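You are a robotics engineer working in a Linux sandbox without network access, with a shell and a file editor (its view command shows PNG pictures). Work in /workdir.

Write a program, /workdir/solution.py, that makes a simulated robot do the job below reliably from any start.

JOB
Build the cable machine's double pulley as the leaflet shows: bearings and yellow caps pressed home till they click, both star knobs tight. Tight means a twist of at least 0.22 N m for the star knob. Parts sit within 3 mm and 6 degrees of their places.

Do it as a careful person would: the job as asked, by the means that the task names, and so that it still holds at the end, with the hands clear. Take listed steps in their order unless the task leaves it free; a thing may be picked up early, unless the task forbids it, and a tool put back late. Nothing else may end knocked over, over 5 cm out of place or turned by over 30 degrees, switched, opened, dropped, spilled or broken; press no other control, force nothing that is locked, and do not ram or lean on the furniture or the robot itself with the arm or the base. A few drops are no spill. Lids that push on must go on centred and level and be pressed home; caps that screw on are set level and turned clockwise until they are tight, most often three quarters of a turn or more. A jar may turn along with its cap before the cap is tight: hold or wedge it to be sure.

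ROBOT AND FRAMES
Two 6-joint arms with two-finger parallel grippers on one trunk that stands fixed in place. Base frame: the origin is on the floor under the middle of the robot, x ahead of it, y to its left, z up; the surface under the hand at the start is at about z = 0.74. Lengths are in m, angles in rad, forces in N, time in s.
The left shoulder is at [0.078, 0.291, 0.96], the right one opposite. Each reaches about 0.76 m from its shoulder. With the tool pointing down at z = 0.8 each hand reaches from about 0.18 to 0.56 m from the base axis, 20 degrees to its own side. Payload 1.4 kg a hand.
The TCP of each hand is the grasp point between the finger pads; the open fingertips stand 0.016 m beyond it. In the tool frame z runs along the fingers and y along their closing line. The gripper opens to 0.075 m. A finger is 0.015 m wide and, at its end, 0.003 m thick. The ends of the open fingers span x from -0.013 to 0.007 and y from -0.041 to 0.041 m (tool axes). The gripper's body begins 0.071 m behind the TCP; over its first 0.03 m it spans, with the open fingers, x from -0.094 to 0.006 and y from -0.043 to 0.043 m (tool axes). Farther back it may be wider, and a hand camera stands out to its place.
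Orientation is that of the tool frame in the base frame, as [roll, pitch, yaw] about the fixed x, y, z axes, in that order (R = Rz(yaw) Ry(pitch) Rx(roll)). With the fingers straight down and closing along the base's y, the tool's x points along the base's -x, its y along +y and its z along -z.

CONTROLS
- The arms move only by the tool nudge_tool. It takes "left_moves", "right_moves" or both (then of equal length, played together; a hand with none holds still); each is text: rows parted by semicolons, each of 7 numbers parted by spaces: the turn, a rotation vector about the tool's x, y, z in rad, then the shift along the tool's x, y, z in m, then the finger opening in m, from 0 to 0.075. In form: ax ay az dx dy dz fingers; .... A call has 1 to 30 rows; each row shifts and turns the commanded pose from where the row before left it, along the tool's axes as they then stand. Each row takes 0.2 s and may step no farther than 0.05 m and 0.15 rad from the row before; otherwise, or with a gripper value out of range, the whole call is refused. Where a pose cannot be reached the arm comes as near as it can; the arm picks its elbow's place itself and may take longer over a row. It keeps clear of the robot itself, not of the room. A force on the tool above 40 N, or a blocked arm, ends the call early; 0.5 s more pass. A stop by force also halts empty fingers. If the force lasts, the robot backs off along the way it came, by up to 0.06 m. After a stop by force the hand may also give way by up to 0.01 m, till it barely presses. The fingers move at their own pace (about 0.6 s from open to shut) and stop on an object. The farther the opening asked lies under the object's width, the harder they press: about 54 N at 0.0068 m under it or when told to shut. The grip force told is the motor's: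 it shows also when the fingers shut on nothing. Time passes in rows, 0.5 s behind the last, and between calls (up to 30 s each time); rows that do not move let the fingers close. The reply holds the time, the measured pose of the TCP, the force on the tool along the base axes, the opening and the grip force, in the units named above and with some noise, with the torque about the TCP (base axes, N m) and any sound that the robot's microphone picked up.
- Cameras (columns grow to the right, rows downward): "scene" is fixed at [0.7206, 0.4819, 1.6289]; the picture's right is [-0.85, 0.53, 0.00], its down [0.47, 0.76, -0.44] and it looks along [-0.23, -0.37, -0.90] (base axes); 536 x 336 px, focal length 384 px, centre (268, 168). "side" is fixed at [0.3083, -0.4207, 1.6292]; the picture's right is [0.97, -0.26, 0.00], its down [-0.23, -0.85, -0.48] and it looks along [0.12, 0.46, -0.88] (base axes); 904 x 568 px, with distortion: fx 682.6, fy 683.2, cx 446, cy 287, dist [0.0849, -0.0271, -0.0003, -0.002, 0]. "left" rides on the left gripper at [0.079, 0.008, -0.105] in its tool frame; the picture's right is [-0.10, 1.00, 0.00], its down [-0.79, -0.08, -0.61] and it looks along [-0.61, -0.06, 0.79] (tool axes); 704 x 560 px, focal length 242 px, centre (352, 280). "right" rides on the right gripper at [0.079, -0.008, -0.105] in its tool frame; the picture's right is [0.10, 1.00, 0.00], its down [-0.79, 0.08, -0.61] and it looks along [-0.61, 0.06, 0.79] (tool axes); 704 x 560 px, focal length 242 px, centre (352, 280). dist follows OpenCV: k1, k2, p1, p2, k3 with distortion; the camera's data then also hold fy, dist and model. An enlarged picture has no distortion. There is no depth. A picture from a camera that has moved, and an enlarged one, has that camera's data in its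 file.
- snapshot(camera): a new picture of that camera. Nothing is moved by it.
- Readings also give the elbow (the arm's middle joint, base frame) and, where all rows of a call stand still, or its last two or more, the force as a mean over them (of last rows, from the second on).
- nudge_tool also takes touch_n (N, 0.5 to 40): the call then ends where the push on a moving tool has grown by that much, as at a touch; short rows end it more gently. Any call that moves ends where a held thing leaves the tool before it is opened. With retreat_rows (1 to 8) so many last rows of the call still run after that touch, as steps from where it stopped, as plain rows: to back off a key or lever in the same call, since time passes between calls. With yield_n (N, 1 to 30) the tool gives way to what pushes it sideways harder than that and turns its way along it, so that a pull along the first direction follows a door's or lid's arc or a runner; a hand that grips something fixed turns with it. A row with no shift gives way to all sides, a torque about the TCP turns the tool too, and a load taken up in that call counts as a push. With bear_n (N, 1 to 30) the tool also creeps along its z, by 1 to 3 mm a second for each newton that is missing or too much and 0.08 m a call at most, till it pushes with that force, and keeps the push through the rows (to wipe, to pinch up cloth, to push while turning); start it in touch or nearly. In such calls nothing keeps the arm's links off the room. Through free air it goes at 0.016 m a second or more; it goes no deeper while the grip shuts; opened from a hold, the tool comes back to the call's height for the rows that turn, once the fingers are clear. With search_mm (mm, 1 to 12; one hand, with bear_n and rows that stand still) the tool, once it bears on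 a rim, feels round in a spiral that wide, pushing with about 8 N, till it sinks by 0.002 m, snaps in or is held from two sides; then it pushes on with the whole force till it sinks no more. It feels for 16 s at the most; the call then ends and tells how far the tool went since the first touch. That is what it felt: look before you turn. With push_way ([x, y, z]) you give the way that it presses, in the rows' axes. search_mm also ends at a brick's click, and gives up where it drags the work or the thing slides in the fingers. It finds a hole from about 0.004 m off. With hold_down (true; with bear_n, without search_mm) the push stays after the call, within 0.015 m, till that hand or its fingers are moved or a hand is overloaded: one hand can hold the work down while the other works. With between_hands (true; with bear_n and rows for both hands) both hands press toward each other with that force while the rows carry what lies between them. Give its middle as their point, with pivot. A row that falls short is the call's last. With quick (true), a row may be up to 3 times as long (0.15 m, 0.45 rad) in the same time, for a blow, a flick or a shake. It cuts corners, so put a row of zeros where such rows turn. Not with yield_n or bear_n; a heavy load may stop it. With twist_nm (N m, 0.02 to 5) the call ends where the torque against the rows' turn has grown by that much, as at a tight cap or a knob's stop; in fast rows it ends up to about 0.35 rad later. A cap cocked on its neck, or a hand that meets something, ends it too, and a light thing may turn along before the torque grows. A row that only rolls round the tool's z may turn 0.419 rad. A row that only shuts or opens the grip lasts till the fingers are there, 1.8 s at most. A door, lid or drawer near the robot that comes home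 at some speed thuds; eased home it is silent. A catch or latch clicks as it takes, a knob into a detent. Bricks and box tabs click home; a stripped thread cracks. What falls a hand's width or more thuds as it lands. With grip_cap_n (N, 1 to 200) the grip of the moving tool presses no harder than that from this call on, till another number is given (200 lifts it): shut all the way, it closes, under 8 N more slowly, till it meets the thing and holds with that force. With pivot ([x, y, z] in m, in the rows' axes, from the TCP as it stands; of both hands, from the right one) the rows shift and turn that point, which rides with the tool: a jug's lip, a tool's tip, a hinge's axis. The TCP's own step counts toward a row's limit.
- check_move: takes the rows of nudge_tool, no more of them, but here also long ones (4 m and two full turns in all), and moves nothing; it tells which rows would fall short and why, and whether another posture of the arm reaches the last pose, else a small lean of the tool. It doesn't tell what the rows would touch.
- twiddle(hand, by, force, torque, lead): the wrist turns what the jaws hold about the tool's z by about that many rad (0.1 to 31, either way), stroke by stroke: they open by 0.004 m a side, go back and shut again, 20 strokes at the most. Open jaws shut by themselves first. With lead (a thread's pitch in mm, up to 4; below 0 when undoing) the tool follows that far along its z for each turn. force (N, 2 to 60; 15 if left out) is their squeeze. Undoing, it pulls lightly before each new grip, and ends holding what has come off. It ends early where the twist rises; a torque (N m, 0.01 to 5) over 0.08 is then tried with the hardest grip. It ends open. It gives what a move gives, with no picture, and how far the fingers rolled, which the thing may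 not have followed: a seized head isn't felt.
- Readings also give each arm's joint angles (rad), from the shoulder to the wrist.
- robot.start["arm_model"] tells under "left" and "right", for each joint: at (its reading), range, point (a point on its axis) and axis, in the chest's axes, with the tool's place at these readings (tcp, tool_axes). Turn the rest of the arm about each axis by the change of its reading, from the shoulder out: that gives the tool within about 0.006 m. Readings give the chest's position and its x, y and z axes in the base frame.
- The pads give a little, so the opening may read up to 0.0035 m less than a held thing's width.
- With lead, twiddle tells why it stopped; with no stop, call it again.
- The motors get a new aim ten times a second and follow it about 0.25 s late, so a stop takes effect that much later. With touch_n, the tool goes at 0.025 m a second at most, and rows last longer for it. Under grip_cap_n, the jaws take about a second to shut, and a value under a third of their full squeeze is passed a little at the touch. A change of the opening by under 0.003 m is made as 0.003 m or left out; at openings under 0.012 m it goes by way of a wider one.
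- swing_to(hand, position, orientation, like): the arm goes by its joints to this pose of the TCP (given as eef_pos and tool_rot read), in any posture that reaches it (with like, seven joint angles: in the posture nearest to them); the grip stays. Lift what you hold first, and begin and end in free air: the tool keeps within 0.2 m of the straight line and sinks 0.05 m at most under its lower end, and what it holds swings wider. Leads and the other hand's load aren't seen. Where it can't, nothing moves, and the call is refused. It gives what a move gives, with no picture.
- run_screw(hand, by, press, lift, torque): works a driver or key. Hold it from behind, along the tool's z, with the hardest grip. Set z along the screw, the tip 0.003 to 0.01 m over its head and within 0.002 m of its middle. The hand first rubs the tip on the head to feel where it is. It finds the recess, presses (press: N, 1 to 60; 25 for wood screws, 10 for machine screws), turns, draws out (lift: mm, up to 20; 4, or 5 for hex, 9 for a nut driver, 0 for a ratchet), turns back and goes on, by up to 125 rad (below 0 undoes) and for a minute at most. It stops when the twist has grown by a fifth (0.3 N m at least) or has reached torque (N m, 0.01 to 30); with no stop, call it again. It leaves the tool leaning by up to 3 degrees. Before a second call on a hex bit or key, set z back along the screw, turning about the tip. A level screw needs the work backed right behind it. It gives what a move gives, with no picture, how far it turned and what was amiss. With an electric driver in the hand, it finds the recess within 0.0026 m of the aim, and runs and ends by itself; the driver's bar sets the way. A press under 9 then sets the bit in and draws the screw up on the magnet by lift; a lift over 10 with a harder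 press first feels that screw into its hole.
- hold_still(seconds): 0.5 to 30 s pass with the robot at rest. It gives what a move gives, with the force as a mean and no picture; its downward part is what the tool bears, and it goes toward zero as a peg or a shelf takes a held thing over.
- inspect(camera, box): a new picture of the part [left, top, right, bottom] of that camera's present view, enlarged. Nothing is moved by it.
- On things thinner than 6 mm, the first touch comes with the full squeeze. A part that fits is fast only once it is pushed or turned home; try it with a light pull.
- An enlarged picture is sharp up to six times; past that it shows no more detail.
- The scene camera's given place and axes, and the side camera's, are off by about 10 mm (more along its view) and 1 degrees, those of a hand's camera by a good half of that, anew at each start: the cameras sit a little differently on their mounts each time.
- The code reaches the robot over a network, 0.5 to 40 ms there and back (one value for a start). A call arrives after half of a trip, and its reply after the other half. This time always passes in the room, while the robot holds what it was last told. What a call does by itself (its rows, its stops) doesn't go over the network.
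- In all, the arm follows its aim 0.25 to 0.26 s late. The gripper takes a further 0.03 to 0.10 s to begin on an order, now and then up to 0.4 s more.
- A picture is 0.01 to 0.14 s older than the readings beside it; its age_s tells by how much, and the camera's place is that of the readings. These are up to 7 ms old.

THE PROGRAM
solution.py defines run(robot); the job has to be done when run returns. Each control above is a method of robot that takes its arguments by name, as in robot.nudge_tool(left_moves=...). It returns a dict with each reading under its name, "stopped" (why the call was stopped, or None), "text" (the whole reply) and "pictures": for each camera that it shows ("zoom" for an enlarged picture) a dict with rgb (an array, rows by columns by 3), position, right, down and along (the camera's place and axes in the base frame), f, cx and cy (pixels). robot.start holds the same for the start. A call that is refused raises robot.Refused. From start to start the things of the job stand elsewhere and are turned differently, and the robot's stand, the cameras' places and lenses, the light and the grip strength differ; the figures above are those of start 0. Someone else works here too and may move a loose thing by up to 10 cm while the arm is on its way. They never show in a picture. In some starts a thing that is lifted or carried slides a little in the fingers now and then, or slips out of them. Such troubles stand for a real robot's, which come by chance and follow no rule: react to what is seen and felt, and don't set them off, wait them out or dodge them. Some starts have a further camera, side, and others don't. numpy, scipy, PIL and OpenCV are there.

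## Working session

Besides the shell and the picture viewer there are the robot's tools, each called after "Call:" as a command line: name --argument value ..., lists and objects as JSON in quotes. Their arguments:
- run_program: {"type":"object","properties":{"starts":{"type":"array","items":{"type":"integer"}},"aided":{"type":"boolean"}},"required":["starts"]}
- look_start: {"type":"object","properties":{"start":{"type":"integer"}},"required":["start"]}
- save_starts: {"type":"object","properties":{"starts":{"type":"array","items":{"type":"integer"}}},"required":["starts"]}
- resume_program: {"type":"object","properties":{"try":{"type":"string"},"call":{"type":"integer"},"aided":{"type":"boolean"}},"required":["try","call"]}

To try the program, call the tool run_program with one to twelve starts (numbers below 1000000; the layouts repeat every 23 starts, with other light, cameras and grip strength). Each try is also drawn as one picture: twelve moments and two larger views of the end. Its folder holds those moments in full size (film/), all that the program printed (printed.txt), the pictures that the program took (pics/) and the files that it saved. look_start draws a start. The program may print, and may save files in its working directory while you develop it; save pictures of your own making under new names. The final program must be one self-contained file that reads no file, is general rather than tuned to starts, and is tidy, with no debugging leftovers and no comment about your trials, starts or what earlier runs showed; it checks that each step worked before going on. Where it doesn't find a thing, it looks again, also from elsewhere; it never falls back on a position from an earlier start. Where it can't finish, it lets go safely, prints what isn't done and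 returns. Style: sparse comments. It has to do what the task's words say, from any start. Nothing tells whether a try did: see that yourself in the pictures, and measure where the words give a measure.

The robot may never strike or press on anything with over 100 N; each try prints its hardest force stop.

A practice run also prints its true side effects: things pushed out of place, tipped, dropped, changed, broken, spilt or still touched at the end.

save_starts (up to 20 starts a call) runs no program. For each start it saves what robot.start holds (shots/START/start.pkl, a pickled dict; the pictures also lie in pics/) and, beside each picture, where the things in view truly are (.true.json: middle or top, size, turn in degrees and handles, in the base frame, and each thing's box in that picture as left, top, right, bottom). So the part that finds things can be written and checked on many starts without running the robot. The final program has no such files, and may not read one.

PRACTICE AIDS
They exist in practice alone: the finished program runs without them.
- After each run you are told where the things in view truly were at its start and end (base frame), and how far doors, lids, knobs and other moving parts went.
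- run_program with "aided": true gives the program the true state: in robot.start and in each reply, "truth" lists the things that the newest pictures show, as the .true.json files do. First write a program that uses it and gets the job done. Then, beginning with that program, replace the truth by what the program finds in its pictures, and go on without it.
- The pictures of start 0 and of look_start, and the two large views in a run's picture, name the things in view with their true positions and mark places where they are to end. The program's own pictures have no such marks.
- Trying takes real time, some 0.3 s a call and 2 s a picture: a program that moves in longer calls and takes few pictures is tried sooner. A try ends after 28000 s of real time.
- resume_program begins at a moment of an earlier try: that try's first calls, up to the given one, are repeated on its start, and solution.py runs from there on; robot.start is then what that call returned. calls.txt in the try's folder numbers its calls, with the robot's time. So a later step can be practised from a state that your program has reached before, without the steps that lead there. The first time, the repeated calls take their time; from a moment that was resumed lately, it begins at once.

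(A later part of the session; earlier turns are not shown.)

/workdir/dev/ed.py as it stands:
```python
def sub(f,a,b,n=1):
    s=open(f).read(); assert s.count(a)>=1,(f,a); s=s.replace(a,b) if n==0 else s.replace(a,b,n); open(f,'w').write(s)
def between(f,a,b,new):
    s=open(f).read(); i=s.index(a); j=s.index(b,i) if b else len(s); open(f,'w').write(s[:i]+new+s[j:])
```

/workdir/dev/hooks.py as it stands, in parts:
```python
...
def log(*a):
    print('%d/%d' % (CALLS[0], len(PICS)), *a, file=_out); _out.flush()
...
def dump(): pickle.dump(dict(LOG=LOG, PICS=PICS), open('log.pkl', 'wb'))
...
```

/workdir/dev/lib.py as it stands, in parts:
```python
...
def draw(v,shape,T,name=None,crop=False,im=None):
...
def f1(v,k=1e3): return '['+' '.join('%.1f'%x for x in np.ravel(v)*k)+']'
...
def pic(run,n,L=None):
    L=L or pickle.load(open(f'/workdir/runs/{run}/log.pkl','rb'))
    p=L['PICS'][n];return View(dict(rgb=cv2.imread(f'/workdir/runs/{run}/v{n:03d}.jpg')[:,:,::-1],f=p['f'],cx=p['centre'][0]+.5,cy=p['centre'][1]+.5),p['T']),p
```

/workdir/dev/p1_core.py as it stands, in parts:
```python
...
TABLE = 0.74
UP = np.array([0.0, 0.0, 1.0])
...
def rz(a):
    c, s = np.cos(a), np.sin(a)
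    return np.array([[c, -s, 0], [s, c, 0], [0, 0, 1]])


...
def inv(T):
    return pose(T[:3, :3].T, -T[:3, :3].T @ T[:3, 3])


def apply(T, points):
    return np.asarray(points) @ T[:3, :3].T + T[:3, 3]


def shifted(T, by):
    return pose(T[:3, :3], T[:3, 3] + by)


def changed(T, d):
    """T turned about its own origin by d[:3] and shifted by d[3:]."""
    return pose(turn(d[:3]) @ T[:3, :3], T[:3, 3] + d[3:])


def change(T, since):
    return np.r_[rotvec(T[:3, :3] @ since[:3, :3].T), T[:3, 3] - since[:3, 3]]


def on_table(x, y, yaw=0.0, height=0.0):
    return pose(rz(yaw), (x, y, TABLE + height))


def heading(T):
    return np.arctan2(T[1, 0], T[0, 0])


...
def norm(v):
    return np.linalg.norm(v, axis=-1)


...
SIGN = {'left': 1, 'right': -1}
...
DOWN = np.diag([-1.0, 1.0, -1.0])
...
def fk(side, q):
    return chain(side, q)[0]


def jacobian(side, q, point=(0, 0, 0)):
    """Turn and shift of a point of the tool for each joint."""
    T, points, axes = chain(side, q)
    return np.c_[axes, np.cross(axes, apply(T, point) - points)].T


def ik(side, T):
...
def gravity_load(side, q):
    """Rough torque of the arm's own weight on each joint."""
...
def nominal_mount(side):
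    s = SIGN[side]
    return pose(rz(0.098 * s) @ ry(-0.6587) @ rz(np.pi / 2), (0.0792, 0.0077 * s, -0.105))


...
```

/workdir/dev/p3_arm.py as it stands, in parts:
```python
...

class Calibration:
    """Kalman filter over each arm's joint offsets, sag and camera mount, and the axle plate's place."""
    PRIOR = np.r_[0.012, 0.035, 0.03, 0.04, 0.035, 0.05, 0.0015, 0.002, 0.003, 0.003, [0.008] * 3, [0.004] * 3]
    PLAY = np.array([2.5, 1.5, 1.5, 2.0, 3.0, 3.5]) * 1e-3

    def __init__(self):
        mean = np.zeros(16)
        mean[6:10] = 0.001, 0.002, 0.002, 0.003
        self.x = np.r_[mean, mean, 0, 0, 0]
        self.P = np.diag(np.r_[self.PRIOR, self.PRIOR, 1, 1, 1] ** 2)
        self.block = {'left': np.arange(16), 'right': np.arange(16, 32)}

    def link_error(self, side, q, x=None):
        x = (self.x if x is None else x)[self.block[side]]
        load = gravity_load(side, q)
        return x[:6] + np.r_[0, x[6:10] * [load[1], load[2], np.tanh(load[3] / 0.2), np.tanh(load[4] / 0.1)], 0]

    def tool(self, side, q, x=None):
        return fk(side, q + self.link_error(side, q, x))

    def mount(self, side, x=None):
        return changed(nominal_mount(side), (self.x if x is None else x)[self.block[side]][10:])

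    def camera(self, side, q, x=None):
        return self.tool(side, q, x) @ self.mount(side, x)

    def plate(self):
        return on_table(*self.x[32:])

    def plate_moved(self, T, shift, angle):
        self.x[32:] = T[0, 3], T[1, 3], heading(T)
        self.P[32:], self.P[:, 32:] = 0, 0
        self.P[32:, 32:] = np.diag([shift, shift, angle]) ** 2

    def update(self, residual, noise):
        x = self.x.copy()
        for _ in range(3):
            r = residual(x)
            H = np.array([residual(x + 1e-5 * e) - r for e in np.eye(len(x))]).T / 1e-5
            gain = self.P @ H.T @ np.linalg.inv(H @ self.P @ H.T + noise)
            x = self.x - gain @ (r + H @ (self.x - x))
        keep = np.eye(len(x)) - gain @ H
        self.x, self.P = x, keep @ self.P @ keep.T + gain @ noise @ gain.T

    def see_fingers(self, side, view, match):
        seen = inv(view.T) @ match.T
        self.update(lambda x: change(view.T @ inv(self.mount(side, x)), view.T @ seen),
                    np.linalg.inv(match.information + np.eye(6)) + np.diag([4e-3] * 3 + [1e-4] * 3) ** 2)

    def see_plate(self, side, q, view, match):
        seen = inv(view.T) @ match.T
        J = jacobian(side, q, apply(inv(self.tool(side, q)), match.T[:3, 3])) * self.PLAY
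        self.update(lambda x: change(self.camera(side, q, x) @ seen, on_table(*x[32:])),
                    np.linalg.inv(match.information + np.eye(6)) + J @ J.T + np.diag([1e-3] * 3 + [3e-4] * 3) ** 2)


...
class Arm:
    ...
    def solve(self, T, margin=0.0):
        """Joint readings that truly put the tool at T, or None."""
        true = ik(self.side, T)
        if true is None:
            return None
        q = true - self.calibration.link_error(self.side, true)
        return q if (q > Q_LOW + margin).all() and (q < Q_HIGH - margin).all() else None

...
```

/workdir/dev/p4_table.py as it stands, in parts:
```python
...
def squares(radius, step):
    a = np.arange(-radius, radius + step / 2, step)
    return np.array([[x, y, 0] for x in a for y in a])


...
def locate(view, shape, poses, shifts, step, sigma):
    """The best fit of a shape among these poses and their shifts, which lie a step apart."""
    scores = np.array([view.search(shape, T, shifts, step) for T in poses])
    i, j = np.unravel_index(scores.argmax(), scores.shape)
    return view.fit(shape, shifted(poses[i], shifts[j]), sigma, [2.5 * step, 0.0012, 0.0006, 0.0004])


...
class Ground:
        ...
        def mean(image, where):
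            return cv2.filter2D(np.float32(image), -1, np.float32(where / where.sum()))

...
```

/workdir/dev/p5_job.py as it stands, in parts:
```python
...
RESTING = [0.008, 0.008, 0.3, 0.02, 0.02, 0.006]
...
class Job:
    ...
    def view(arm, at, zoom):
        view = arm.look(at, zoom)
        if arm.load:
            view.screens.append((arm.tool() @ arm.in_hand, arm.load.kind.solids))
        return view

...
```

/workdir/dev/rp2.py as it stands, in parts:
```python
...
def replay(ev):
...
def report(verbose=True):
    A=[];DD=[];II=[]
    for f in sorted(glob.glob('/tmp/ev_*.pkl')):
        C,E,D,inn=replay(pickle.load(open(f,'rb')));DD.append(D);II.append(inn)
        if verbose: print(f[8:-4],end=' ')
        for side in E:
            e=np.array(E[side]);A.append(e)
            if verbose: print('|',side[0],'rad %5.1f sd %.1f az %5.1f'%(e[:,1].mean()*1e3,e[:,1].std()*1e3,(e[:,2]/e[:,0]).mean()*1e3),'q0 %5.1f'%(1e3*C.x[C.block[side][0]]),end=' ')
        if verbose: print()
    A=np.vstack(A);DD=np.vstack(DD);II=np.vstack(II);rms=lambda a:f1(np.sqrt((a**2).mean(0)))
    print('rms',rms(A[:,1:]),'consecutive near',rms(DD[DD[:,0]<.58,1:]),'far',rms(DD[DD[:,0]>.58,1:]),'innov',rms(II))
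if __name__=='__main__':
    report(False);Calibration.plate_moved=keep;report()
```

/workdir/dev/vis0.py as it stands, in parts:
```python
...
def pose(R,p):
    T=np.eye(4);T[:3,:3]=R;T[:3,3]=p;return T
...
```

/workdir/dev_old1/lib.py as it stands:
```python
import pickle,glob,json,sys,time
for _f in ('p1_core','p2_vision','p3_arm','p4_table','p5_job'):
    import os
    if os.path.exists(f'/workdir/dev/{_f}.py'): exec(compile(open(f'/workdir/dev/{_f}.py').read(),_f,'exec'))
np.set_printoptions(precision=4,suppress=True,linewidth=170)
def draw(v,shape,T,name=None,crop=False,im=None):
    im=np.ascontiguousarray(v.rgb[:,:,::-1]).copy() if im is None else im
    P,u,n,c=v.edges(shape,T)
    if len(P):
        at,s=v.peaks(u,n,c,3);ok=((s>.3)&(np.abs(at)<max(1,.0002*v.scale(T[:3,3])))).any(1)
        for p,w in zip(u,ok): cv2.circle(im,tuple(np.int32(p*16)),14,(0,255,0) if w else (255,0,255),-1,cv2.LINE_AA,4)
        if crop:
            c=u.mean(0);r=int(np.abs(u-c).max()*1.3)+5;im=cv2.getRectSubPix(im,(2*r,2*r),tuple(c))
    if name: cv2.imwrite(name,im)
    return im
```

```bash
cd /workdir/dev; cat > rp4.py <<'E'
from lib import *
from scipy.optimize import least_squares
C0=Calibration()
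def tool(side,q,x):
    load=gravity_load(side,q)
    T=fk(side,q+x[:6]+np.r_[0,x[6:10]*[load[1],load[2],np.tanh(load[3]/.2),np.tanh(load[4]/.1)],0])
    return shifted(T,x[16:19])@pose(p=x[19:22])
def cam(side,q,x): return tool(side,q,x)@changed(nominal_mount(side),x[10:16])
def data(ev,side):
    F=[];P=[];Th=[];g=0;last=9
    for c,i,k,d in ev:
        if k in('sunk','twist','carried'): g+=1
        elif d[0]!=side: continue
        elif k=='fingers': F.append(d)
        elif k=='plate' and d[5]>.65 and not d[7] and np.abs(d[1]-last).max()>.06: P.append((g,d));last=d[1]
        elif k=='thing' and d[3][2]!=0 and abs(d[3][2]-.7565)>2e-4: Th.append(d)
    return F,P[:22],Th
def fit(ev,side,prior):
    F,P,Th=data(ev,side);mean=np.r_[C0.x[:16],np.zeros(6)];W=[]
    for g,d in P:
        J=jacobian(side,d[1],apply(inv(fk(side,d[1])),d[3][:3,3]))*C0.PLAY
        W.append(np.linalg.cholesky(np.linalg.inv(np.linalg.inv(d[4]+np.eye(6))+J@J.T+np.diag([1e-3]*3+[3e-4]*3)**2)).T)
    def res(z):
        x=mean+z*prior;r=[z];G={}
        for d in F:
            N=np.linalg.inv(d[4]+np.eye(6))+np.diag([4e-3]*3+[1e-4]*3)**2
            r.append(np.linalg.cholesky(np.linalg.inv(N)).T@change(d[2]@inv(changed(nominal_mount(side),x[10:16])),d[3]))
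        for (g,d),w in zip(P,W): G.setdefault(g,[]).append((cam(side,d[1],x)@inv(d[2])@d[3],w))
        for items in G.values():
            T0=on_table(*items[0][0][:2,3],heading(items[0][0]));e=np.concatenate([w@change(T,T0) for T,w in items]);A=np.vstack([w[:,2:5] for T,w in items])
            r.append(e-A@np.linalg.lstsq(A,e,rcond=None)[0])
        for _,q,p,tr in Th: r.append((apply(cam(side,q,x),p)-[*tr[:2],TABLE])/.001)
        return np.concatenate(r)
    s=least_squares(res,np.zeros(22),loss='cauchy',f_scale=2.5,max_nfev=14,diff_step=None,x_scale=1.)
    return s.cost,mean+s.x*prior,len(s.fun)
if __name__=='__main__':
  for f in sys.argv[1:]:
    ev=pickle.load(open(f'/tmp/ev_{f}.pkl','rb'))
    for side in SIGN:
        for name,extra in(('none',[1e-6]*6),('base',[.015]*3+[1e-6]*3),('tool',[1e-6]*3+[.015]*3),('both',[.015]*6)):
            c,x,n=fit(ev,side,np.r_[C0.PRIOR,extra]);print(f,side[0],name,'%.0f/%d'%(c,n),f1(x[:6]),f1(x[6:10]),f1(x[16:19]),f1(x[19:]),flush=True)
E
(python3 rp4.py 022_start12 023_start44 > /tmp/a.txt &  python3 rp4.py 022_start14 023_start45 > /tmp/b.txt; wait); cat /tmp/a.txt /tmp/b.txt
```

```text
022_start12 l none 304/223 [0.3 25.7 -17.5 79.8 9.0 61.5] [-1.2 0.9 3.4 1.8] [0.0 -0.0 -0.0] [-0.0 0.0 0.0]
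022_start12 l base 83/223 [0.8 -9.7 9.1 72.0 7.6 65.7] [0.4 2.2 2.4 3.2] [21.2 -0.3 -1.1] [0.0 0.0 -0.0]
022_start12 l tool 284/223 [-1.6 23.5 -56.5 104.1 9.2 55.3] [-0.8 3.3 5.4 2.3] [0.0 0.0 -0.0] [0.8 -0.3 6.3]
022_start12 l both 72/223 [0.6 -10.3 1.4 80.6 7.8 65.2] [0.5 2.0 2.4 3.0] [20.9 -0.9 -5.1] [0.5 0.4 -2.4]
022_start12 r none 31/136 [9.9 -6.9 -3.6 2.1 30.6 -45.1] [0.6 2.1 1.6 2.2] [0.0 0.0 0.0] [-0.0 0.0 0.0]
022_start12 r base 23/136 [4.6 -7.7 4.0 -8.0 32.7 -44.6] [0.6 3.8 1.8 1.6] [1.5 4.2 3.3] [0.0 0.0 -0.0]
022_start12 r tool 28/136 [9.4 -8.0 0.3 -0.0 30.7 -49.1] [0.6 2.3 1.5 2.2] [0.0 0.0 0.0] [-1.6 0.6 -0.5]
022_start12 r both 23/136 [4.4 -9.3 7.0 -7.1 31.9 -46.2] [0.7 3.1 1.7 1.9] [2.0 4.2 1.9] [-0.3 0.3 -1.1]
023_start44 l none 146/220 [-12.2 -52.1 45.0 -75.0 -24.9 20.2] [2.8 2.9 2.9 4.3] [-0.0 0.0 -0.0] [0.0 -0.0 -0.0]
023_start44 l base 94/220 [-13.4 -31.5 26.9 -73.6 -24.6 23.0] [2.2 2.7 2.3 4.3] [-7.3 0.8 4.0] [0.0 -0.0 0.0]
023_start44 l tool 132/220 [-14.7 -34.4 38.9 -78.7 -24.9 18.9] [2.0 2.5 2.0 3.5] [-0.0 0.0 -0.0] [2.2 -0.8 -5.9]
023_start44 l both 91/220 [-13.7 -30.0 19.1 -69.7 -24.1 19.7] [2.2 3.1 2.6 3.4] [-8.1 1.3 6.9] [1.7 -0.8 3.4]
023_start44 r none 53/100 [5.5 58.0 -94.2 72.8 32.0 -8.3] [-1.8 10.7 1.3 1.1] [0.0 -0.0 -0.0] [-0.0 -0.0 0.0]
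023_start44 r base 37/100 [12.1 5.6 6.7 40.1 25.4 -11.2] [0.5 2.4 2.1 2.5] [14.4 -0.8 2.7] [-0.0 0.0 0.0]
023_start44 r tool 52/100 [6.5 26.8 -46.8 64.9 29.8 -11.3] [0.0 5.6 1.6 2.3] [0.0 -0.0 -0.0] [-3.2 -0.6 1.3]
023_start44 r both 25/100 [31.9 0.2 15.0 37.9 27.2 -16.7] [0.4 3.4 1.5 2.8] [20.4 -9.0 -5.9] [-4.0 1.6 -8.1]
022_start14 l none 168/214 [12.4 -73.7 44.7 -67.5 14.0 30.8] [3.5 2.9 3.5 4.3] [-0.0 0.0 -0.0] [0.0 0.0 -0.0]
022_start14 l base 66/214 [8.3 -8.0 -7.7 -61.6 14.0 21.7] [0.8 2.1 2.2 6.1] [-15.5 0.4 2.0] [0.0 -0.0 -0.0]
022_start14 l tool 140/214 [14.3 -54.1 32.0 -70.3 14.6 30.4] [2.6 2.9 4.0 4.2] [-0.0 0.0 -0.0] [5.6 0.9 -2.8]
022_start14 l both 62/214 [7.1 -7.4 -9.0 -59.5 15.0 25.8] [0.7 1.7 1.6 3.8] [-14.1 -0.2 -0.7] [1.3 -0.3 -2.9]
022_start14 r none 92/124 [20.7 -69.8 41.5 -99.5 16.3 -61.0] [4.0 1.7 1.5 1.0] [-0.0 -0.0 0.0] [-0.0 0.0 -0.0]
022_start14 r base 16/124 [1.3 -23.0 10.3 -106.5 14.8 -66.4] [1.7 3.1 1.6 2.1] [-20.0 5.9 4.3] [0.0 0.0 -0.0]
022_start14 r tool 83/124 [11.3 -37.5 53.7 -127.7 14.3 -69.5] [2.1 1.0 0.8 0.8] [-0.0 0.0 0.0] [-3.1 3.3 -7.9]
022_start14 r both 16/124 [-1.2 -18.9 5.5 -104.6 13.8 -69.8] [1.5 3.0 1.9 1.6] [-20.0 6.4 3.3] [0.6 0.8 -1.0]
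023_start45 l none 127/214 [-9.1 -50.5 36.0 -49.3 -19.0 63.8] [2.3 2.5 3.4 5.8] [-0.0 0.0 -0.0] [0.0 -0.0 -0.0]
023_start45 l base 47/214 [-4.3 -1.6 -7.2 -44.8 -22.4 63.5] [0.3 2.5 1.2 5.2] [-10.1 4.6 2.1] [0.0 -0.0 -0.0]
023_start45 l tool 120/214 [-8.7 -26.6 29.7 -58.1 -18.8 66.8] [1.1 2.4 1.0 2.7] [-0.0 0.0 -0.0] [1.9 0.6 -5.3]
023_start45 l both 47/214 [-3.8 1.0 -8.3 -44.6 -22.0 63.7] [0.2 2.3 0.5 4.1] [-9.9 4.9 3.1] [1.0 -0.1 0.5]
023_start45 r none 43/181 [13.9 45.5 -33.8 36.7 56.5 15.1] [-2.2 0.7 0.8 3.4] [0.0 0.0 0.0] [-0.0 0.0 -0.0]
023_start45 r base 30/181 [10.4 9.2 -4.4 32.8 55.2 16.8] [-0.6 1.3 2.8 4.9] [6.7 4.3 -0.9] [0.0 0.0 -0.0]
023_start45 r tool 42/181 [12.8 46.4 -33.6 36.6 56.2 12.7] [-2.3 1.1 0.7 4.0] [0.0 0.0 0.0] [-0.8 0.6 -0.3]
023_start45 r both 35/181 [3.9 -2.9 0.8 31.2 52.9 16.0] [0.0 1.8 2.3 3.2] [7.6 7.2 -1.2] [0.4 0.4 1.2]
```

```bash
cd /workdir/dev; cat > rp5.py <<'E'
from rp4 import *
fs=sorted(glob.glob('/tmp/ev_*.pkl'))[int(sys.argv[1])::2];out={}
for f in fs:
    ev=pickle.load(open(f,'rb'));run=f[8:-4];L=pickle.load(open(f'/workdir/runs/{run}/log.pkl','rb'))
    for side in SIGN:
        c,x,n=fit(ev,side,np.r_[.012,.02,.02,.05,.035,.05,C0.PRIOR[6:],[.015]*3,[1e-6]*3])
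        out[run,side]=c,n,x,[e['q0'] for e in L['LOG'] if e['side']==side][0]
pickle.dump(out,open(f'/tmp/fit{sys.argv[1]}.pkl','wb'))
E
(python3 rp5.py 0 & python3 rp5.py 1; wait); cat > rp6.py <<'E'
from rp4 import *
O={**pickle.load(open('/tmp/fit0.pkl','rb')),**pickle.load(open('/tmp/fit1.pkl','rb'))};E=[];X=[]
for (run,side),(c,n,x,q) in sorted(O.items()):
    e=tool(side,q,x)[:3,3]-fk(side,q)[:3,3];E.append(e);X.append(x)
    print(run,side[0],'%3.0f/%d'%(c,n),f1(x[:6]).ljust(40),f1(x[16:19]).ljust(18),'at start',f1(e))
print(f1(np.mean(E,0)),f1(np.std(E,0)));print(f1(np.mean(X,0)));print(f1(np.std(X,0)))
E
python3 rp6.py
```

```text
021_start24 l  53/214 [11.2 -20.1 7.0 -11.3 38.2 34.6]         [-0.1 -1.1 -0.4]   at start [1.0 1.0 -0.7]
021_start24 r  43/184 [0.1 -1.8 4.7 25.2 -4.0 11.1]            [9.8 -3.1 0.1]     at start [1.4 2.1 -1.8]
021_start32 l  67/226 [-4.2 -7.2 -0.5 18.1 -2.2 6.3]           [6.6 -1.0 -0.8]    at start [0.1 0.0 -0.9]
021_start32 r  19/184 [2.0 -9.6 7.7 -40.1 19.5 56.4]           [-8.4 0.6 1.5]     at start [-2.1 5.5 -1.0]
021_start54 l  34/196 [-0.2 -2.7 -11.1 50.2 5.2 -33.6]         [9.3 -2.1 -4.1]    at start [0.7 6.4 -1.0]
021_start54 r  46/202 [-0.8 -18.5 5.9 20.4 5.3 -8.9]           [8.4 1.5 -1.6]     at start [-0.6 -2.9 -1.1]
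021_start56 l  87/202 [-1.4 -16.9 4.1 36.7 -1.5 -42.4]         [11.6 -3.4 -4.2]   at start [3.5 -11.6 -2.2]
021_start56 r 101/193 [-6.7 -2.5 -0.7 3.4 -19.7 -25.1]         [1.8 -1.3 -0.5]    at start [-0.2 0.1 -1.7]
022_start12 l  72/223 [2.3 -24.4 -2.9 91.8 6.4 57.8]           [20.2 0.3 -6.3]    at start [-0.6 10.0 0.5]
022_start12 r  25/136 [4.1 -5.2 5.1 -7.4 29.9 -45.9]           [1.0 3.8 3.2]      at start [0.1 -2.6 -0.2]
022_start13 l  43/199 [4.1 -15.6 2.3 -17.2 21.6 -4.6]          [-3.2 -2.5 -0.9]   at start [-0.7 -0.8 -1.0]
022_start13 r  45/187 [7.2 -3.8 5.8 29.2 30.5 11.8]            [10.2 0.8 0.8]     at start [2.9 -6.7 -2.1]
022_start14 l  66/214 [8.3 -6.1 -8.6 -61.5 13.5 21.1]          [-15.5 0.5 2.3]    at start [-3.6 8.7 1.7]
022_start14 r  16/124 [0.9 -19.5 7.8 -106.0 14.6 -66.6]        [-20.3 6.0 4.4]    at start [-3.4 15.3 0.6]
022_start15 l  26/181 [-0.1 -6.9 2.8 -36.0 2.5 11.6]           [-3.9 -0.1 2.7]    at start [0.9 -2.8 -1.2]
022_start15 r  39/199 [0.7 -9.4 -1.4 15.7 11.5 33.9]           [4.2 0.9 -1.7]     at start [-1.4 4.7 -0.7]
022_start16 l  49/193 [10.9 -28.6 19.8 -69.6 15.1 -2.9]        [-10.0 -0.3 2.8]   at start [0.8 2.8 0.1]
022_start16 r  93/193 [-0.8 0.7 -1.8 41.3 -5.6 34.1]           [15.2 -1.8 -5.1]   at start [4.2 -2.0 -5.6]
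022_start17 l  64/202 [9.3 -16.0 3.5 12.0 40.0 11.1]           [6.0 -3.0 -1.3]    at start [2.2 3.5 -2.3]
022_start17 r  33/196 [-5.3 -17.2 5.8 9.0 -9.5 12.3]           [2.7 0.0 -1.1]     at start [-1.5 -2.3 -0.1]
022_start18 l  55/205 [9.4 -14.6 3.7 22.2 26.6 -29.8]          [6.1 -2.5 -3.3]    at start [0.0 4.1 -2.0]
022_start18 r  28/190 [7.4 -2.8 -2.9 -19.1 18.1 12.2]          [-3.4 -0.2 -0.4]   at start [-0.6 1.5 -2.1]
022_start20 l  83/220 [1.0 -13.6 10.8 -0.2 -2.9 1.9]           [4.5 1.0 0.5]      at start [0.5 1.1 -0.7]
022_start20 r  32/178 [5.9 -2.2 7.6 -22.1 61.8 -73.9]          [-1.5 9.7 2.7]     at start [5.9 1.6 -3.0]
022_start21 l 108/229 [-8.5 -21.8 11.5 -65.7 -24.8 17.6]       [-9.2 3.0 2.9]     at start [-0.5 -1.8 -1.2]
022_start21 r 115/187 [3.3 22.7 -30.8 69.4 28.3 -13.4]         [8.9 2.4 -1.6]     at start [1.8 -7.3 -1.3]
023_start35 l  91/202 [7.5 -12.2 -6.8 91.6 7.1 55.9]           [18.5 1.8 -5.2]    at start [-0.5 10.7 0.6]
023_start35 r  54/199 [4.7 -23.2 8.3 -1.1 31.6 -53.8]          [3.4 4.7 -0.1]     at start [-0.0 -3.1 -1.2]
023_start36 l  43/196 [5.1 -8.7 3.5 -19.9 19.5 -5.9]           [-3.1 -2.6 -0.2]   at start [-1.3 1.0 -0.2]
023_start36 r  46/190 [10.4 -1.1 3.9 25.1 31.5 6.7]            [10.6 -0.7 1.3]    at start [4.7 -9.0 -2.6]
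023_start37 l 119/220 [5.3 -18.7 11.1 -73.2 15.0 22.7]         [-12.5 -2.1 3.6]   at start [-0.7 -8.3 -0.0]
023_start37 r 127/196 [1.7 -4.3 7.8 -100.7 26.3 -55.3]         [-17.8 8.3 6.6]    at start [-1.2 -6.9 0.7]
023_start42 l 121/217 [-7.6 -8.7 4.8 35.2 -43.1 -28.5]         [13.4 2.6 -1.8]    at start [0.1 4.6 -2.0]
023_start42 r  29/187 [1.6 -4.1 -9.0 -1.2 6.4 25.8]            [-2.5 -1.6 -1.1]   at start [-2.0 -1.0 -0.6]
023_start44 l  95/220 [-13.3 -28.7 25.3 -74.1 -24.6 22.7]      [-7.4 0.9 4.5]     at start [-0.8 4.5 -2.1]
023_start44 r  29/100 [26.3 -1.7 -3.4 51.3 27.4 -14.1]         [17.8 -6.1 -0.3]   at start [1.9 -13.3 -2.6]
023_start45 l  50/214 [-3.9 -5.9 -6.2 -42.1 -21.9 63.7]        [-10.2 4.5 1.1]    at start [-0.3 4.1 -0.5]
023_start45 r  30/181 [10.4 7.7 -3.3 33.0 55.2 16.9]           [6.9 4.4 -1.1]     at start [-2.8 5.9 0.0]
[0.2 0.4 -1.1] [2.1 6.1 1.3]
[2.8 -9.8 2.4 -2.3 11.8 1.1 0.7 2.2 2.4 4.1 1.3 0.9 -0.2 -0.3 0.1 0.4 1.8 0.6 -0.1 0.0 -0.0 -0.0]
[6.9 10.1 9.1 47.9 21.9 34.2 0.5 0.8 0.9 1.8 3.8 5.1 2.7 4.4 3.2 4.9 10.1 3.2 2.8 0.0 0.0 0.0]
```

```bash
cd /workdir/dev; cat > rp7.py <<'E'
from rp4 import *
O={**pickle.load(open('/tmp/fit0.pkl','rb')),**pickle.load(open('/tmp/fit1.pkl','rb'))}
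print(np.mean([o[3] for o in O.values()],0),np.std([o[3] for o in O.values()],0))
for sag in(1,0):
  def res(q): return np.array([tool(side,q,x*np.r_[[1]*6,[sag]*4,[1]*12])[:3,3]-fk(side,q)[:3,3] for (run,side),(c,n,x,_) in O.items()])
  q0=np.array([0,.2,1.6,1.35,1.57,0])
  s=least_squares(lambda q:np.r_[res(q).ravel()/.002,(q-q0)/.5],q0,loss='soft_l1')
  print(sag,s.x,fk('left',s.x)[:3,2:].T,f1(res(s.x).mean(0)),f1(res(s.x).std(0)))
  for r,z in((.3,1.),(.3,.9),(.35,.9),(.4,.85),(.25,.96)):
    q=ik('left',pose(DOWN,[.06+r,.3,z]));print('  ',r,z,q.round(2),f1(res(q).mean(0)),f1(res(q).std(0)))
E
python3 rp7.py
```

```text
[0.1806 0.2277 1.5706 1.3358 1.5706 0.176 ] [0.5127 0.1004 0.1072 0.0702 0.0146 0.5016]
1 [-0.0291  0.5704  1.8995  0.7092  1.5426 -0.0253] [[-0.0367 -0.0292 -0.9989]
 [ 0.369   0.3054  0.7893]] [-0.4 -0.6 -0.0] [1.1 1.1 1.2]
   0.3 1.0 [-0.    0.28  1.42  1.44  1.57  0.  ] [-0.2 -0.7 -0.8] [1.7 1.2 1.2]
   0.3 0.9 [-0.    0.32  1.78  1.05  1.57  0.  ] [-0.7 -0.7 -0.6] [1.2 1.2 1.2]
   0.35 0.9 [-0.    0.5   1.51  1.13  1.57  0.  ] [-0.6 -0.6 -0.8] [1.2 1.1 1.3]
   0.4 0.85 [-0.    0.75  1.31  1.08  1.57  0.  ] [-0.6 -0.6 -0.9] [1.2 1.1 1.4]
   0.25 0.96 [-0.    0.09  1.81  1.24  1.57  0.  ] [-0.5 -0.7 -0.8] [1.4 1.4 1.2]
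0 [-0.0413 -0.0971  1.756   1.5348  1.3782  0.3496] [[-0.0431 -0.1933 -0.9802]
 [ 0.252   0.2613  1.0291]] [1.1 -0.7 0.8] [2.0 1.5 1.6]
   0.3 1.0 [-0.    0.28  1.42  1.44  1.57  0.  ] [1.5 -0.7 2.4] [2.0 1.2 1.7]
   0.3 0.9 [-0.    0.32  1.78  1.05  1.57  0.  ] [2.3 -0.7 2.4] [1.7 1.2 1.7]
   0.35 0.9 [-0.    0.5   1.51  1.13  1.57  0.  ] [2.3 -0.6 2.9] [1.7 1.1 2.1]
   0.4 0.85 [-0.    0.75  1.31  1.08  1.57  0.  ] [2.7 -0.6 3.4] [1.8 1.1 2.5]
   0.25 0.96 [-0.    0.09  1.81  1.24  1.57  0.  ] [1.8 -0.7 1.9] [1.8 1.4 1.5]
```

```bash
cd /workdir; rm -rf dev_old5; mkdir dev_old5; cp dev/p?_*.py dev_old5; cd dev; python3 - <<'E'
from ed import *
between('p3_arm.py','class Calibration:','    def update(self','''class Calibration:
    """Kalman filter over each arm's joint offsets, sag, camera mount and shift, and the axle plate's place."""
    MEAN = np.r_[0, -8, 0, 0, 0, 0, 0.7, 2.2, 2.4, 4, [0] * 9] * 1e-3
    PRIOR = np.r_[9, 14, 14, 55, 35, 45, 0.8, 1.3, 1.6, 2.5, [7] * 3, [4.5] * 3, [1.3] * 3] * 1e-3
    PLAY = np.array([2.5, 1.5, 1.5, 2.0, 3.0, 3.5]) * 1e-3
    # With the hand straight ahead at mid reach, the offsets turn the tool but hardly shift it.
    MID_REACH = np.array([0, 0.42, 1.85, 0.87, np.pi / 2, 0])

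    def __init__(self):
        self.x = np.r_[self.MEAN, self.MEAN, 0, 0, 0]
        self.P = np.diag(np.r_[self.PRIOR, self.PRIOR, 1, 1, 1] ** 2)
        self.shifts = {side: self.shift(side, self.x) for side in SIGN}

    def of(self, side, x):
        return (self.x if x is None else x)[:-3].reshape(2, -1)[list(SIGN).index(side)]

    def link_error(self, side, q, x=None):
        x, load = self.of(side, x), gravity_load(side, q)
        return x[:6] + np.r_[0, x[6:10] * [load[1], load[2], np.tanh(load[3] / 0.2), np.tanh(load[4] / 0.1)], 0]

    def shift(self, side, x=None):
        if x is None:
            return self.shifts[side]
        q = self.MID_REACH
        return (fk(side, q) - fk(side, q + self.link_error(side, q, x)))[:3, 3] + self.of(side, x)[16:]

    def tool(self, side, q, x=None):
        return shifted(fk(side, q + self.link_error(side, q, x)), self.shift(side, x))

    def mount(self, side, x=None):
        return changed(nominal_mount(side), self.of(side, x)[10:16])

    def camera(self, side, q, x=None):
        return self.tool(side, q, x) @ self.mount(side, x)

    def plate(self):
        return on_table(*self.x[-3:])

    def plate_moved(self, T, shift, angle):
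        self.x[-3:] = T[0, 3], T[1, 3], heading(T)
        self.P[-3:, -3:] += np.diag([shift, shift, angle]) ** 2

''')
sub('p3_arm.py','''gain @ noise @ gain.T
''','''gain @ noise @ gain.T
        self.shifts = {side: self.shift(side, x) for side in SIGN}
''')
sub('p3_arm.py','on_table(*x[32:])','on_table(*x[-3:])')
sub('p3_arm.py','true = ik(self.side, T)','true = ik(self.side, shifted(T, -self.calibration.shift(self.side)))')
sub('rp2.py','C.x[C.block[side][0]]','C.of(side,None)[0]')
sub('rp2.py','report(False);Calibration.plate_moved=keep;report()','report()')
E
time python3 rp2.py
```

```text
021_start24 | l rad  -0.2 sd 0.9 az   5.2 q0   4.8 | r rad   1.4 sd 0.5 az  -2.3 q0  -3.2 
021_start32 | l rad  -0.2 sd 0.9 az   3.0 q0  -7.6 | r rad   0.8 sd 0.5 az  -3.3 q0   0.0 
021_start54 | l rad   0.4 sd 0.5 az   2.3 q0  -1.6 | r rad   1.5 sd 0.3 az  -3.0 q0  -4.8 
021_start56 | l rad   2.0 sd 1.1 az   3.8 q0  -2.6 | r rad   3.1 sd 6.6 az -15.0 q0  -7.0 
022_start12 | l rad   1.7 sd 1.2 az   4.8 q0   2.3 | r rad   2.0 sd 0.8 az  -0.7 q0   4.6 
022_start13 | l rad   0.9 sd 0.9 az   4.0 q0   4.2 | r rad   1.3 sd 0.5 az  -2.7 q0   5.6 
022_start14 | l rad  -0.1 sd 1.0 az   8.8 q0   1.1 | r rad   0.2 sd 0.3 az  -5.0 q0  -1.7 
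022_start15 | l rad  -1.0 sd 1.0 az   2.3 q0  -1.6 | r rad   1.1 sd 0.9 az  -5.3 q0  -3.2 
022_start16 | l rad  -0.5 sd 2.1 az   4.9 q0   2.8 | r rad   0.9 sd 1.6 az  -2.9 q0  -2.6 
022_start17 | l rad   0.6 sd 1.3 az   3.1 q0   2.8 | r rad   0.6 sd 0.9 az  -1.9 q0  -6.0 
022_start18 | l rad   0.8 sd 1.1 az   3.3 q0   5.4 | r rad   0.9 sd 0.6 az  -3.6 q0   2.9 
022_start20 | l rad   0.6 sd 6.2 az   6.2 q0   0.2 | r rad  -0.2 sd 0.5 az  -2.5 q0  10.7 
022_start21 | l rad   0.9 sd 1.9 az  -0.8 q0 -12.0 | r rad   1.7 sd 1.2 az  -4.6 q0   3.1 
023_start35 | l rad   3.3 sd 3.5 az   6.7 q0   3.2 | r rad   2.1 sd 0.9 az   0.8 q0   2.6 
023_start36 | l rad   0.5 sd 0.7 az   1.9 q0   0.1 | r rad   0.9 sd 0.7 az  -1.4 q0   6.4 
023_start37 | l rad  -1.8 sd 3.1 az   4.2 q0   6.6 | r rad  -4.6 sd 2.1 az  -0.8 q0   6.5 
023_start42 | l rad   0.9 sd 1.4 az   4.3 q0  -9.4 | r rad   1.1 sd 0.7 az  -2.0 q0  -2.1 
023_start44 | l rad   0.7 sd 1.9 az  -0.1 q0 -11.1 | r rad   4.5 sd 3.5 az  -6.8 q0   4.9 
023_start45 | l rad   0.1 sd 1.0 az   3.0 q0  -6.3 | r rad   0.6 sd 0.4 az  -2.1 q0   6.1 
rms [2.6 3.8] consecutive near [0.7 1.0 0.8] far [1.1 1.4 1.3] innov [2.0 3.6 2.8 0.7 0.8 0.7]
real	0m50.397s
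user	0m50.546s
sys	0m0.028s
```

```bash
cd /workdir/dev; cat > rp8.py <<'E'
from rp2 import *
for r in('023_start44','023_start37','023_start35','022_start21'):
    ev=pickle.load(open(f'/tmp/ev_{r}.pkl','rb'));C,E,D,inn=replay(ev)
    for side in SIGN:
        print(r,side,f1(C.of(side,None)))
        qs=[d[1][2] for c,i,k,d in ev if k=='thing' and d[0]==side]
        print('   ',' '.join('%.0f(%.2f):%.1f'%(e[0]*1e3,q,e[1]*1e3) for e,q in zip(E[side],qs)))
E
python3 rp8.py
```

```text
023_start44 left [-11.1 -12.7 1.9 -59.0 -22.9 14.9 1.2 3.0 2.4 4.5 5.7 -3.3 3.1 3.8 2.2 -2.6 0.5 1.1 -0.6]
    341(2.11):1.4 341(2.17):1.6 351(2.08):-0.0 351(2.12):0.2 418(1.70):1.0 418(1.78):1.5 413(1.73):1.1 413(1.80):1.7 385(1.89):2.3 385(1.95):2.7 622(0.77):-0.7 622(1.01):0.2 622(1.05):-0.2 657(0.50):-5.3 657(0.57):-1.5 657(0.59):0.2 430(1.64):3.6 430(1.68):3.6 677(0.46):0.5 677(0.45):0.5
023_start44 right [4.9 -9.2 6.4 57.1 26.5 -17.5 0.9 2.6 2.5 3.7 2.8 -10.2 -0.8 -1.1 -2.4 2.7 -0.5 -1.1 -0.9]
    594(1.01):3.7 594(1.21):3.3 382(1.94):0.9 382(2.08):0.7 700(0.83):9.0 700(0.83):9.2
023_start37 left [6.6 -10.3 -6.1 -63.8 14.0 17.2 1.5 1.7 2.2 5.1 0.6 -1.9 2.4 5.6 0.7 -0.7 -0.2 0.5 0.3]
    439(1.59):-1.3 439(1.67):-1.1 385(1.91):-0.4 385(1.94):0.0 339(2.11):1.0 339(2.16):1.3 525(0.94):-0.2 525(1.00):1.2 592(0.98):0.8 592(1.03):2.2 543(0.91):-1.6 543(1.01):-1.2 577(0.68):-3.9 577(0.84):-2.0 475(1.38):-0.4 475(1.39):-0.2 665(0.47):-7.2 665(0.43):-8.1 665(0.59):-6.4 665(0.46):-7.5
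023_start37 right [6.5 28.8 5.0 -124.5 26.1 -53.7 -0.5 1.8 1.7 4.5 -0.4 12.4 -5.4 0.2 -6.4 0.4 0.2 -0.5 -0.3]
    524(0.97):-3.2 524(1.02):-6.4 450(1.56):-2.3 450(1.53):-2.8 246(2.46):-7.1 246(2.51):-7.9 664(0.47):-7.9 488(1.28):-1.7 352(2.09):-4.0 352(2.12):-5.0 544(0.96):-3.1 544(1.01):-4.4
023_start35 left [3.2 -18.0 2.5 82.5 6.6 56.0 1.0 2.1 2.9 3.9 5.3 1.6 -1.9 -9.7 0.8 3.2 0.0 0.6 2.1]
    530(1.19):3.5 530(1.23):3.1 392(2.00):0.9 392(2.06):1.1 357(2.17):1.1 357(2.22):1.3 444(1.74):2.1 444(1.80):2.2 444(1.68):2.9 444(1.79):3.1 403(1.99):2.4 632(0.80):10.3 632(0.74):12.5 423(1.96):0.1
023_start35 right [2.6 -18.1 -2.6 8.2 28.9 -53.0 1.4 2.6 3.0 4.2 2.0 4.5 -1.1 7.5 -0.1 -3.3 -0.0 -0.6 -0.1]
    543(1.06):3.2 543(1.18):3.8 489(1.41):2.1 489(1.45):2.2 596(0.81):0.9 596(0.67):1.0 664(0.57):1.9 664(1.01):2.5 628(0.90):1.3 628(0.79):1.5 319(2.31):0.9 404(2.01):3.2 404(2.07):2.6
022_start21 left [-12.0 -13.8 6.3 -61.9 -22.8 13.4 1.1 3.0 2.2 4.8 11.1 -2.8 3.6 -7.9 3.0 9.5 0.5 2.2 -1.0]
    341(2.10):0.0 341(2.17):-0.0 351(2.06):0.1 351(2.12):0.1 418(1.71):0.6 418(1.78):1.1 413(1.74):0.7 413(1.81):1.1 385(1.90):0.6 622(0.99):-0.3 622(1.05):-0.4 657(0.51):-2.0 657(0.59):-1.5 657(0.44):-1.6 657(0.59):-0.5 430(1.67):4.5 430(1.68):4.2 677(0.81):4.1 677(0.80):3.3 584(1.00):2.2 399(1.85):2.2
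022_start21 right [3.1 7.7 -4.2 55.0 28.0 -20.3 0.5 2.4 3.2 3.8 8.9 4.5 -4.2 6.7 6.2 -2.0 -0.5 -2.2 -1.0]
    594(1.03):3.7 594(1.15):3.0 382(2.00):1.6 382(2.07):1.6 436(1.79):0.9 518(1.17):1.3 518(1.31):-0.1
```

```bash
cd /workdir/dev; cat > rp9.py <<'E'
from rp2 import *
import rp2
CHI=[]
def mk(gate=1e9,play=1,extra=(1e-3,3e-4),walk=0,depth=0,prior=None):
    def update(self,residual,noise):
        x=self.x.copy()
        for it in range(2):
            r=residual(x);H=np.array([residual(x+1e-5*e)-r for e in np.eye(len(x))]).T/1e-5
            if it==0:
                chi=r@np.linalg.solve(H@self.P@H.T+noise,r);CHI.append(chi);noise=noise*max(1,chi/gate)**2
            gain=self.P@H.T@np.linalg.inv(H@self.P@H.T+noise);x=self.x-gain@(r+H@(self.x-x))
        k=np.eye(len(x))-gain@H;self.x,self.P=x,k@self.P@k.T+gain@noise@gain.T;self.shifts={s:self.shift(s,x) for s in SIGN}
    def see_plate(self,side,q,view,match):
        seen=inv(view.T)@match.T;J=jacobian(side,q,apply(inv(self.tool(side,q)),match.T[:3,3]))*self.PLAY*play
        s=np.r_[0,0,0,match.T[:3,3]-view.T[:3,3]]*depth
        self.P[-3:,-3:]+=np.diag([walk,walk,10*walk])**2
        self.update(lambda x:change(self.camera(side,q,x)@seen,on_table(*x[-3:])),np.linalg.inv(match.information+np.eye(6))+J@J.T+np.outer(s,s)+np.diag([extra[0]]*3+[extra[1]]*3)**2)
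    Calibration.update=update;Calibration.see_plate=see_plate;Calibration.PRIOR=P0 if prior is None else np.array(prior)*1e-3
P0=Calibration.PRIOR
EV=[pickle.load(open(f,'rb')) for f in sorted(glob.glob('/tmp/ev_*.pkl'))]
for a in sys.argv[1:]:
    eval(f'mk({a})');A=[];DD=[];II=[];CHI.clear()
    for ev in EV:
        C,E,D,inn=replay(ev);A+=E['left']+E['right'];DD.append(D);II.append(inn)
    A=np.array(A);A=A[np.abs(A[:,1:]).max(1)<.014];DD=np.vstack(DD);II=np.vstack(II);rms=lambda a:np.round(1e3*np.sqrt((a**2).mean(0)),2)
    print(a,len(A),'near',rms(A[A[:,0]<.58,1:]),'far',rms(A[A[:,0]>.58,1:]),'cons',rms(DD[:,1:]),'inn',rms(II),'chi',np.percentile(CHI,[50,90,99]).round(1),flush=True)
E
(python3 rp9.py "" "gate=12" "play=1.6" "walk=.0005" > /tmp/a.txt & python3 rp9.py "extra=(3e-3,3e-4)" "extra=(1e-3,7e-4)" "depth=.004" "gate=12,extra=(3e-3,5e-4),depth=.003" > /tmp/b.txt; wait); cat /tmp/a.txt /tmp/b.txt
```

```text
 484 near [1.61 1.96] far [3.15 3.47] cons [0.81 1.12 0.92] inn [2.01 3.56 2.75 0.73 0.79 0.74] chi [ 1.   4.1 14. ]
gate=12 484 near [1.48 2.02] far [3.14 3.64] cons [0.78 1.12 0.91] inn [2.07 4.17 2.79 0.71 0.78 0.78] chi [ 1.   4.  16.2]
play=1.6 484 near [1.64 1.85] far [3.15 3.44] cons [0.82 1.12 0.9 ] inn [2.08 3.6  2.83 0.76 0.83 0.76] chi [0.6 2.7 8.5]
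walk=.0005 484 near [1.6  1.93] far [3.19 3.4 ] cons [0.81 1.12 0.93] inn [2.   3.57 2.71 0.75 0.78 0.73] chi [ 0.9  3.7 13.6]
extra=(3e-3,3e-4) 484 near [1.58 1.91] far [3.21 3.46] cons [0.8  1.12 0.92] inn [2.01 3.97 2.75 0.73 0.74 0.72] chi [ 0.9  3.6 13.1]
extra=(1e-3,7e-4) 484 near [1.63 1.89] far [3.18 3.46] cons [0.8  1.12 0.91] inn [2.03 3.56 2.75 0.73 0.78 0.76] chi [ 0.8  3.3 10. ]
depth=.004 484 near [1.67 1.87] far [3.12 3.49] cons [0.81 1.11 0.9 ] inn [2.02 3.55 2.74 0.71 0.74 0.76] chi [ 0.8  3.3 10.1]
gate=12,extra=(3e-3,5e-4),depth=.003 484 near [1.48 1.87] far [3.18 3.56] cons [0.76 1.11 0.9 ] inn [2.06 4.16 2.79 0.69 0.71 0.74] chi [0.7 2.9 9.3]
```

```bash
cd /workdir/dev; cat > t17.py <<'E'
from lib import *
run='023_start44';L=pickle.load(open(f'/workdir/runs/{run}/log.pkl','rb'))
v,p=pic(run,104,L)
for f in p['fits']: print(f1(f['T0'][:3,3]),f1(f['T'][:3,3]),'%.2f'%f['quality'],f['count'])
f=p['fits'][0];v.hand=f['hand'];T=on_table(.6892,-.0085);way=T[:3,3]+.017*UP-v.T[:3,3];way/=norm(way);print(way,f1(v.T[:3,3]))
best=None
for s in np.arange(-.012,.0121,.003):
    m=locate(v,sleeve_shape,[shifted(T,s*way)],squares(.008,.001)[:,[2,0,1]]@rz(.45).T,.001,RESTING);print('%.0f'%(s*1e3),f1(m.T[:3,3]),'%.2f'%m.quality,m.count)
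    if not best or m.quality>best.quality: best=m
a=draw(v,sleeve_shape,best.T);b=draw(v,sleeve_shape,T);cv2.imwrite('/workdir/pics/m.png',np.hstack([a,b]))
E
python3 t17.py
```

```text
[693.2 -12.5 740.2] [698.2 -11.1 740.1] 0.48 52
[707.7 -4.8 735.2] [708.6 -3.7 735.3] 0.33 36
[688.7 -17.1 745.2] [694.6 -13.3 743.3] 0.60 66
[719.2 1.8 730.2] [720.3 1.4 730.6] 0.30 33
[ 0.783   0.548  -0.2943] [576.8 -87.2 799.2]
-12 [684.1 -18.8 748.1] 0.43 46
-9 [684.1 -18.8 748.1] 0.43 46
-6 [688.2 -18.0 746.6] 0.42 45
-3 [694.7 -13.2 743.2] 0.59 64
-0 [696.8 -11.9 742.3] 0.79 85
3 [696.7 -11.9 742.3] 0.77 83
6 [696.8 -11.9 742.3] 0.76 82
9 [696.7 -11.9 742.3] 0.79 87
12 [698.9 -10.5 743.0] 0.57 62
```

View /workdir/pics/m.png

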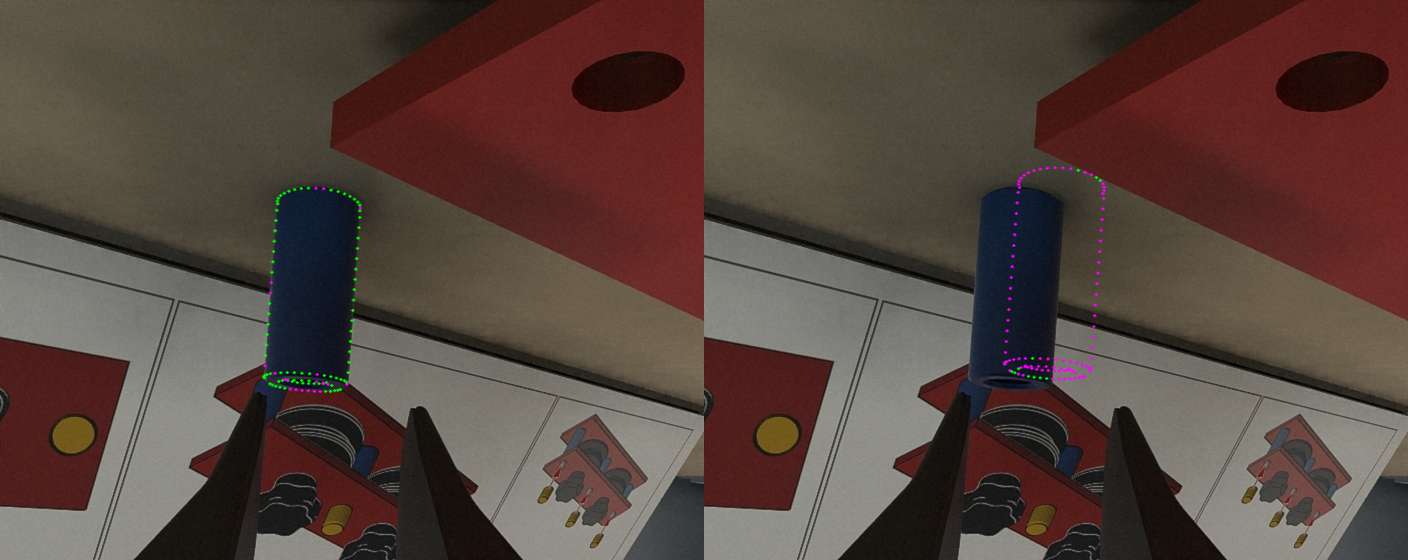

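```bash
cd /workdir/dev; cat an11.py; python3 an11.py 023_start44 498 510;  python3 an11.py 023_start44 544 556; python3 sh.py 023_start44 3 520 103 109 110
```

```text
from lib import *
L=pickle.load(open(f'/workdir/runs/{sys.argv[1]}/log.pkl','rb'))
for e in L['LOG']:
    if int(sys.argv[2])<=e['call']<=int(sys.argv[3]):
        print(e['call'],e['by'],'q',np.round(e['q'],3),'dq',f1(e['q']-e['q0']),'aim-q',f1(e['aims'][-2 if len(e['aims'])>1 else 0]-e['q']),'tip',f1(apply(e['tool'],TIP)),e['wrench'][3:])
501 follow q [-0.927  0.105  1.626  1.264  1.6    0.002] dq [-1320.8 -1171.2 1153.2 511.7 26.6 28.2] aim-q [-9.9 -23.6 12.6 23.0 11.8 2.8] tip [244.5 532.7 982.2] [ 0.3 -0.8 -1.5]
504 follow q [ 0.477  1.166  0.826  0.185  1.52  -0.002] dq [1338.7 1085.6 -804.3 -975.4 -17.5 -19.4] aim-q [8.5 31.2 23.1 -36.1 -15.5 -11.5] tip [673.1 -9.2 811.2] [-1.8 -2.4 -0.2]
506 follow q [ 0.453  1.345  0.588  0.25   1.45  -0.056] dq [-23.6 178.7 -238.1 65.5 -69.6 -53.9] aim-q [-11.7 30.6 -19.0 22.5 -20.1 -17.8] tip [689.7 -8.5 780.3] [ 4.3  2.3 -0.2]
508 pulse q [ 0.407  1.345  0.552  0.289  1.311 -0.168] dq [-46.2 0.1 -35.3 39.3 -139.7 -112.0] aim-q [-10.2 -4.5 -38.6 44.9 -39.5 -33.1] tip [694.4 -19.8 790.4] [ 3.9  1.6 -0.5]
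509 pulse q [ 0.423  1.345  0.549  0.294  1.326 -0.157] dq [15.3 0.3 -2.9 5.0 14.8 10.7] aim-q [13.4 -4.7 -28.1 31.1 24.1 16.9] tip [690.7 -12.3 790.3] [0.6 0.2 0.4]
510 follow q [ 0.422  1.341  0.435  0.415  1.325 -0.16 ] dq [-0.3 -4.7 -114.2 120.4 -0.5 -3.0] aim-q [-0.7 -58.2 3.0 17.0 0.5 2.1] tip [691.6 -12.2 821.3] [ 2.5  0.6 -1.2]
545 follow q [ 0.475  1.165  0.833  0.176  1.503 -0.017] dq [1336.9 1066.3 -797.4 -985.6 -45.4 -18.3] aim-q [7.8 35.7 7.5 -24.2 -16.4 -11.2] tip [672.7 -7.9 810.8] [-0.9 -0.1  0. ]
547 follow q [ 0.453  1.337  0.599  0.244  1.452 -0.055] dq [-22.2 172.6 -233.8 68.3 -50.5 -37.5] aim-q [-10.9 39.6 -33.1 30.2 -19.9 -17.5] tip [689.8 -8.9 781.7] [-3.3 -1.  -0.5]
549 pulse q [0.473 1.322 0.584 0.253 1.602 0.071] dq [19.8 -15.8 -15.5 9.5 149.5 126.0] aim-q [13.0 -40.9 -45.2 43.6 43.2 29.6] tip [696.8 -13.5 797.1] [-4.4 -2.7  0.4]
550 pulse q [0.473 1.348 0.552 0.276 1.589 0.058] dq [0.4 26.5 -31.9 22.4 -12.3 -13.2] aim-q [-1.3 33.0 -13.7 23.3 -21.2 -16.0] tip [694.5 -12.5 788.6] [ 5.3  3.4 -0.5]
551 follow q [0.468 1.37  0.597 0.209 1.583 0.05 ] dq [-5.8 21.9 45.2 -67.1 -6.8 -7.9] aim-q [-8.9 36.8 2.5 -22.3 -16.5 -14.1] tip [694.7 -15.9 766.2] [-0.8 -1.  -0.6]
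552 pulse q [0.467 1.353 0.599 0.208 1.583 0.049] dq [-0.2 -16.5 2.0 -0.6 0.3 -0.9] aim-q [-0.6 -41.2 -9.1 0.0 -0.4 0.0] tip [697.3 -15.0 776.7] [ 0.4 -0.4  0.4]
553 follow q [0.466 1.358 0.599 0.208 1.583 0.049] dq [-1.5 4.2 0.3 0.1 -0.1 -0.5] aim-q [0.7 48.5 -7.4 -0.6 0.1 -0.4] tip [697.0 -16.3 773.7] [-3.6 -2.   0.4]
554 follow q [0.465 1.37  0.592 0.209 1.583 0.049] dq [-1.1 12.7 -7.1 0.5 -0.2 -0.0] aim-q [0.2 35.8 -0.0 -1.0 0.1 -0.8] tip [696.6 -17.3 768.0] [-6.7 -3.3  0. ]
555 relax q [0.465 1.37  0.572 0.211 1.583 0.049] dq [0.2 -0.7 -20.0 2.2 0.2 0.2] aim-q [-1.1 -1.5 12.8 -2.7 -0.3 -1.1] tip [700.5 -15.3 776.5] [1.  0.6 0.4]
556 set_opening q [0.466 1.37  0.572 0.206 1.584 0.049] dq [0.5 0.3 0.1 -5.1 0.8 0.1] aim-q [-1.6 -1.8 12.7 2.3 -1.0 -1.2] tip [701.3 -14.8 777.1] [ 1.5  1.  -0.7]
```

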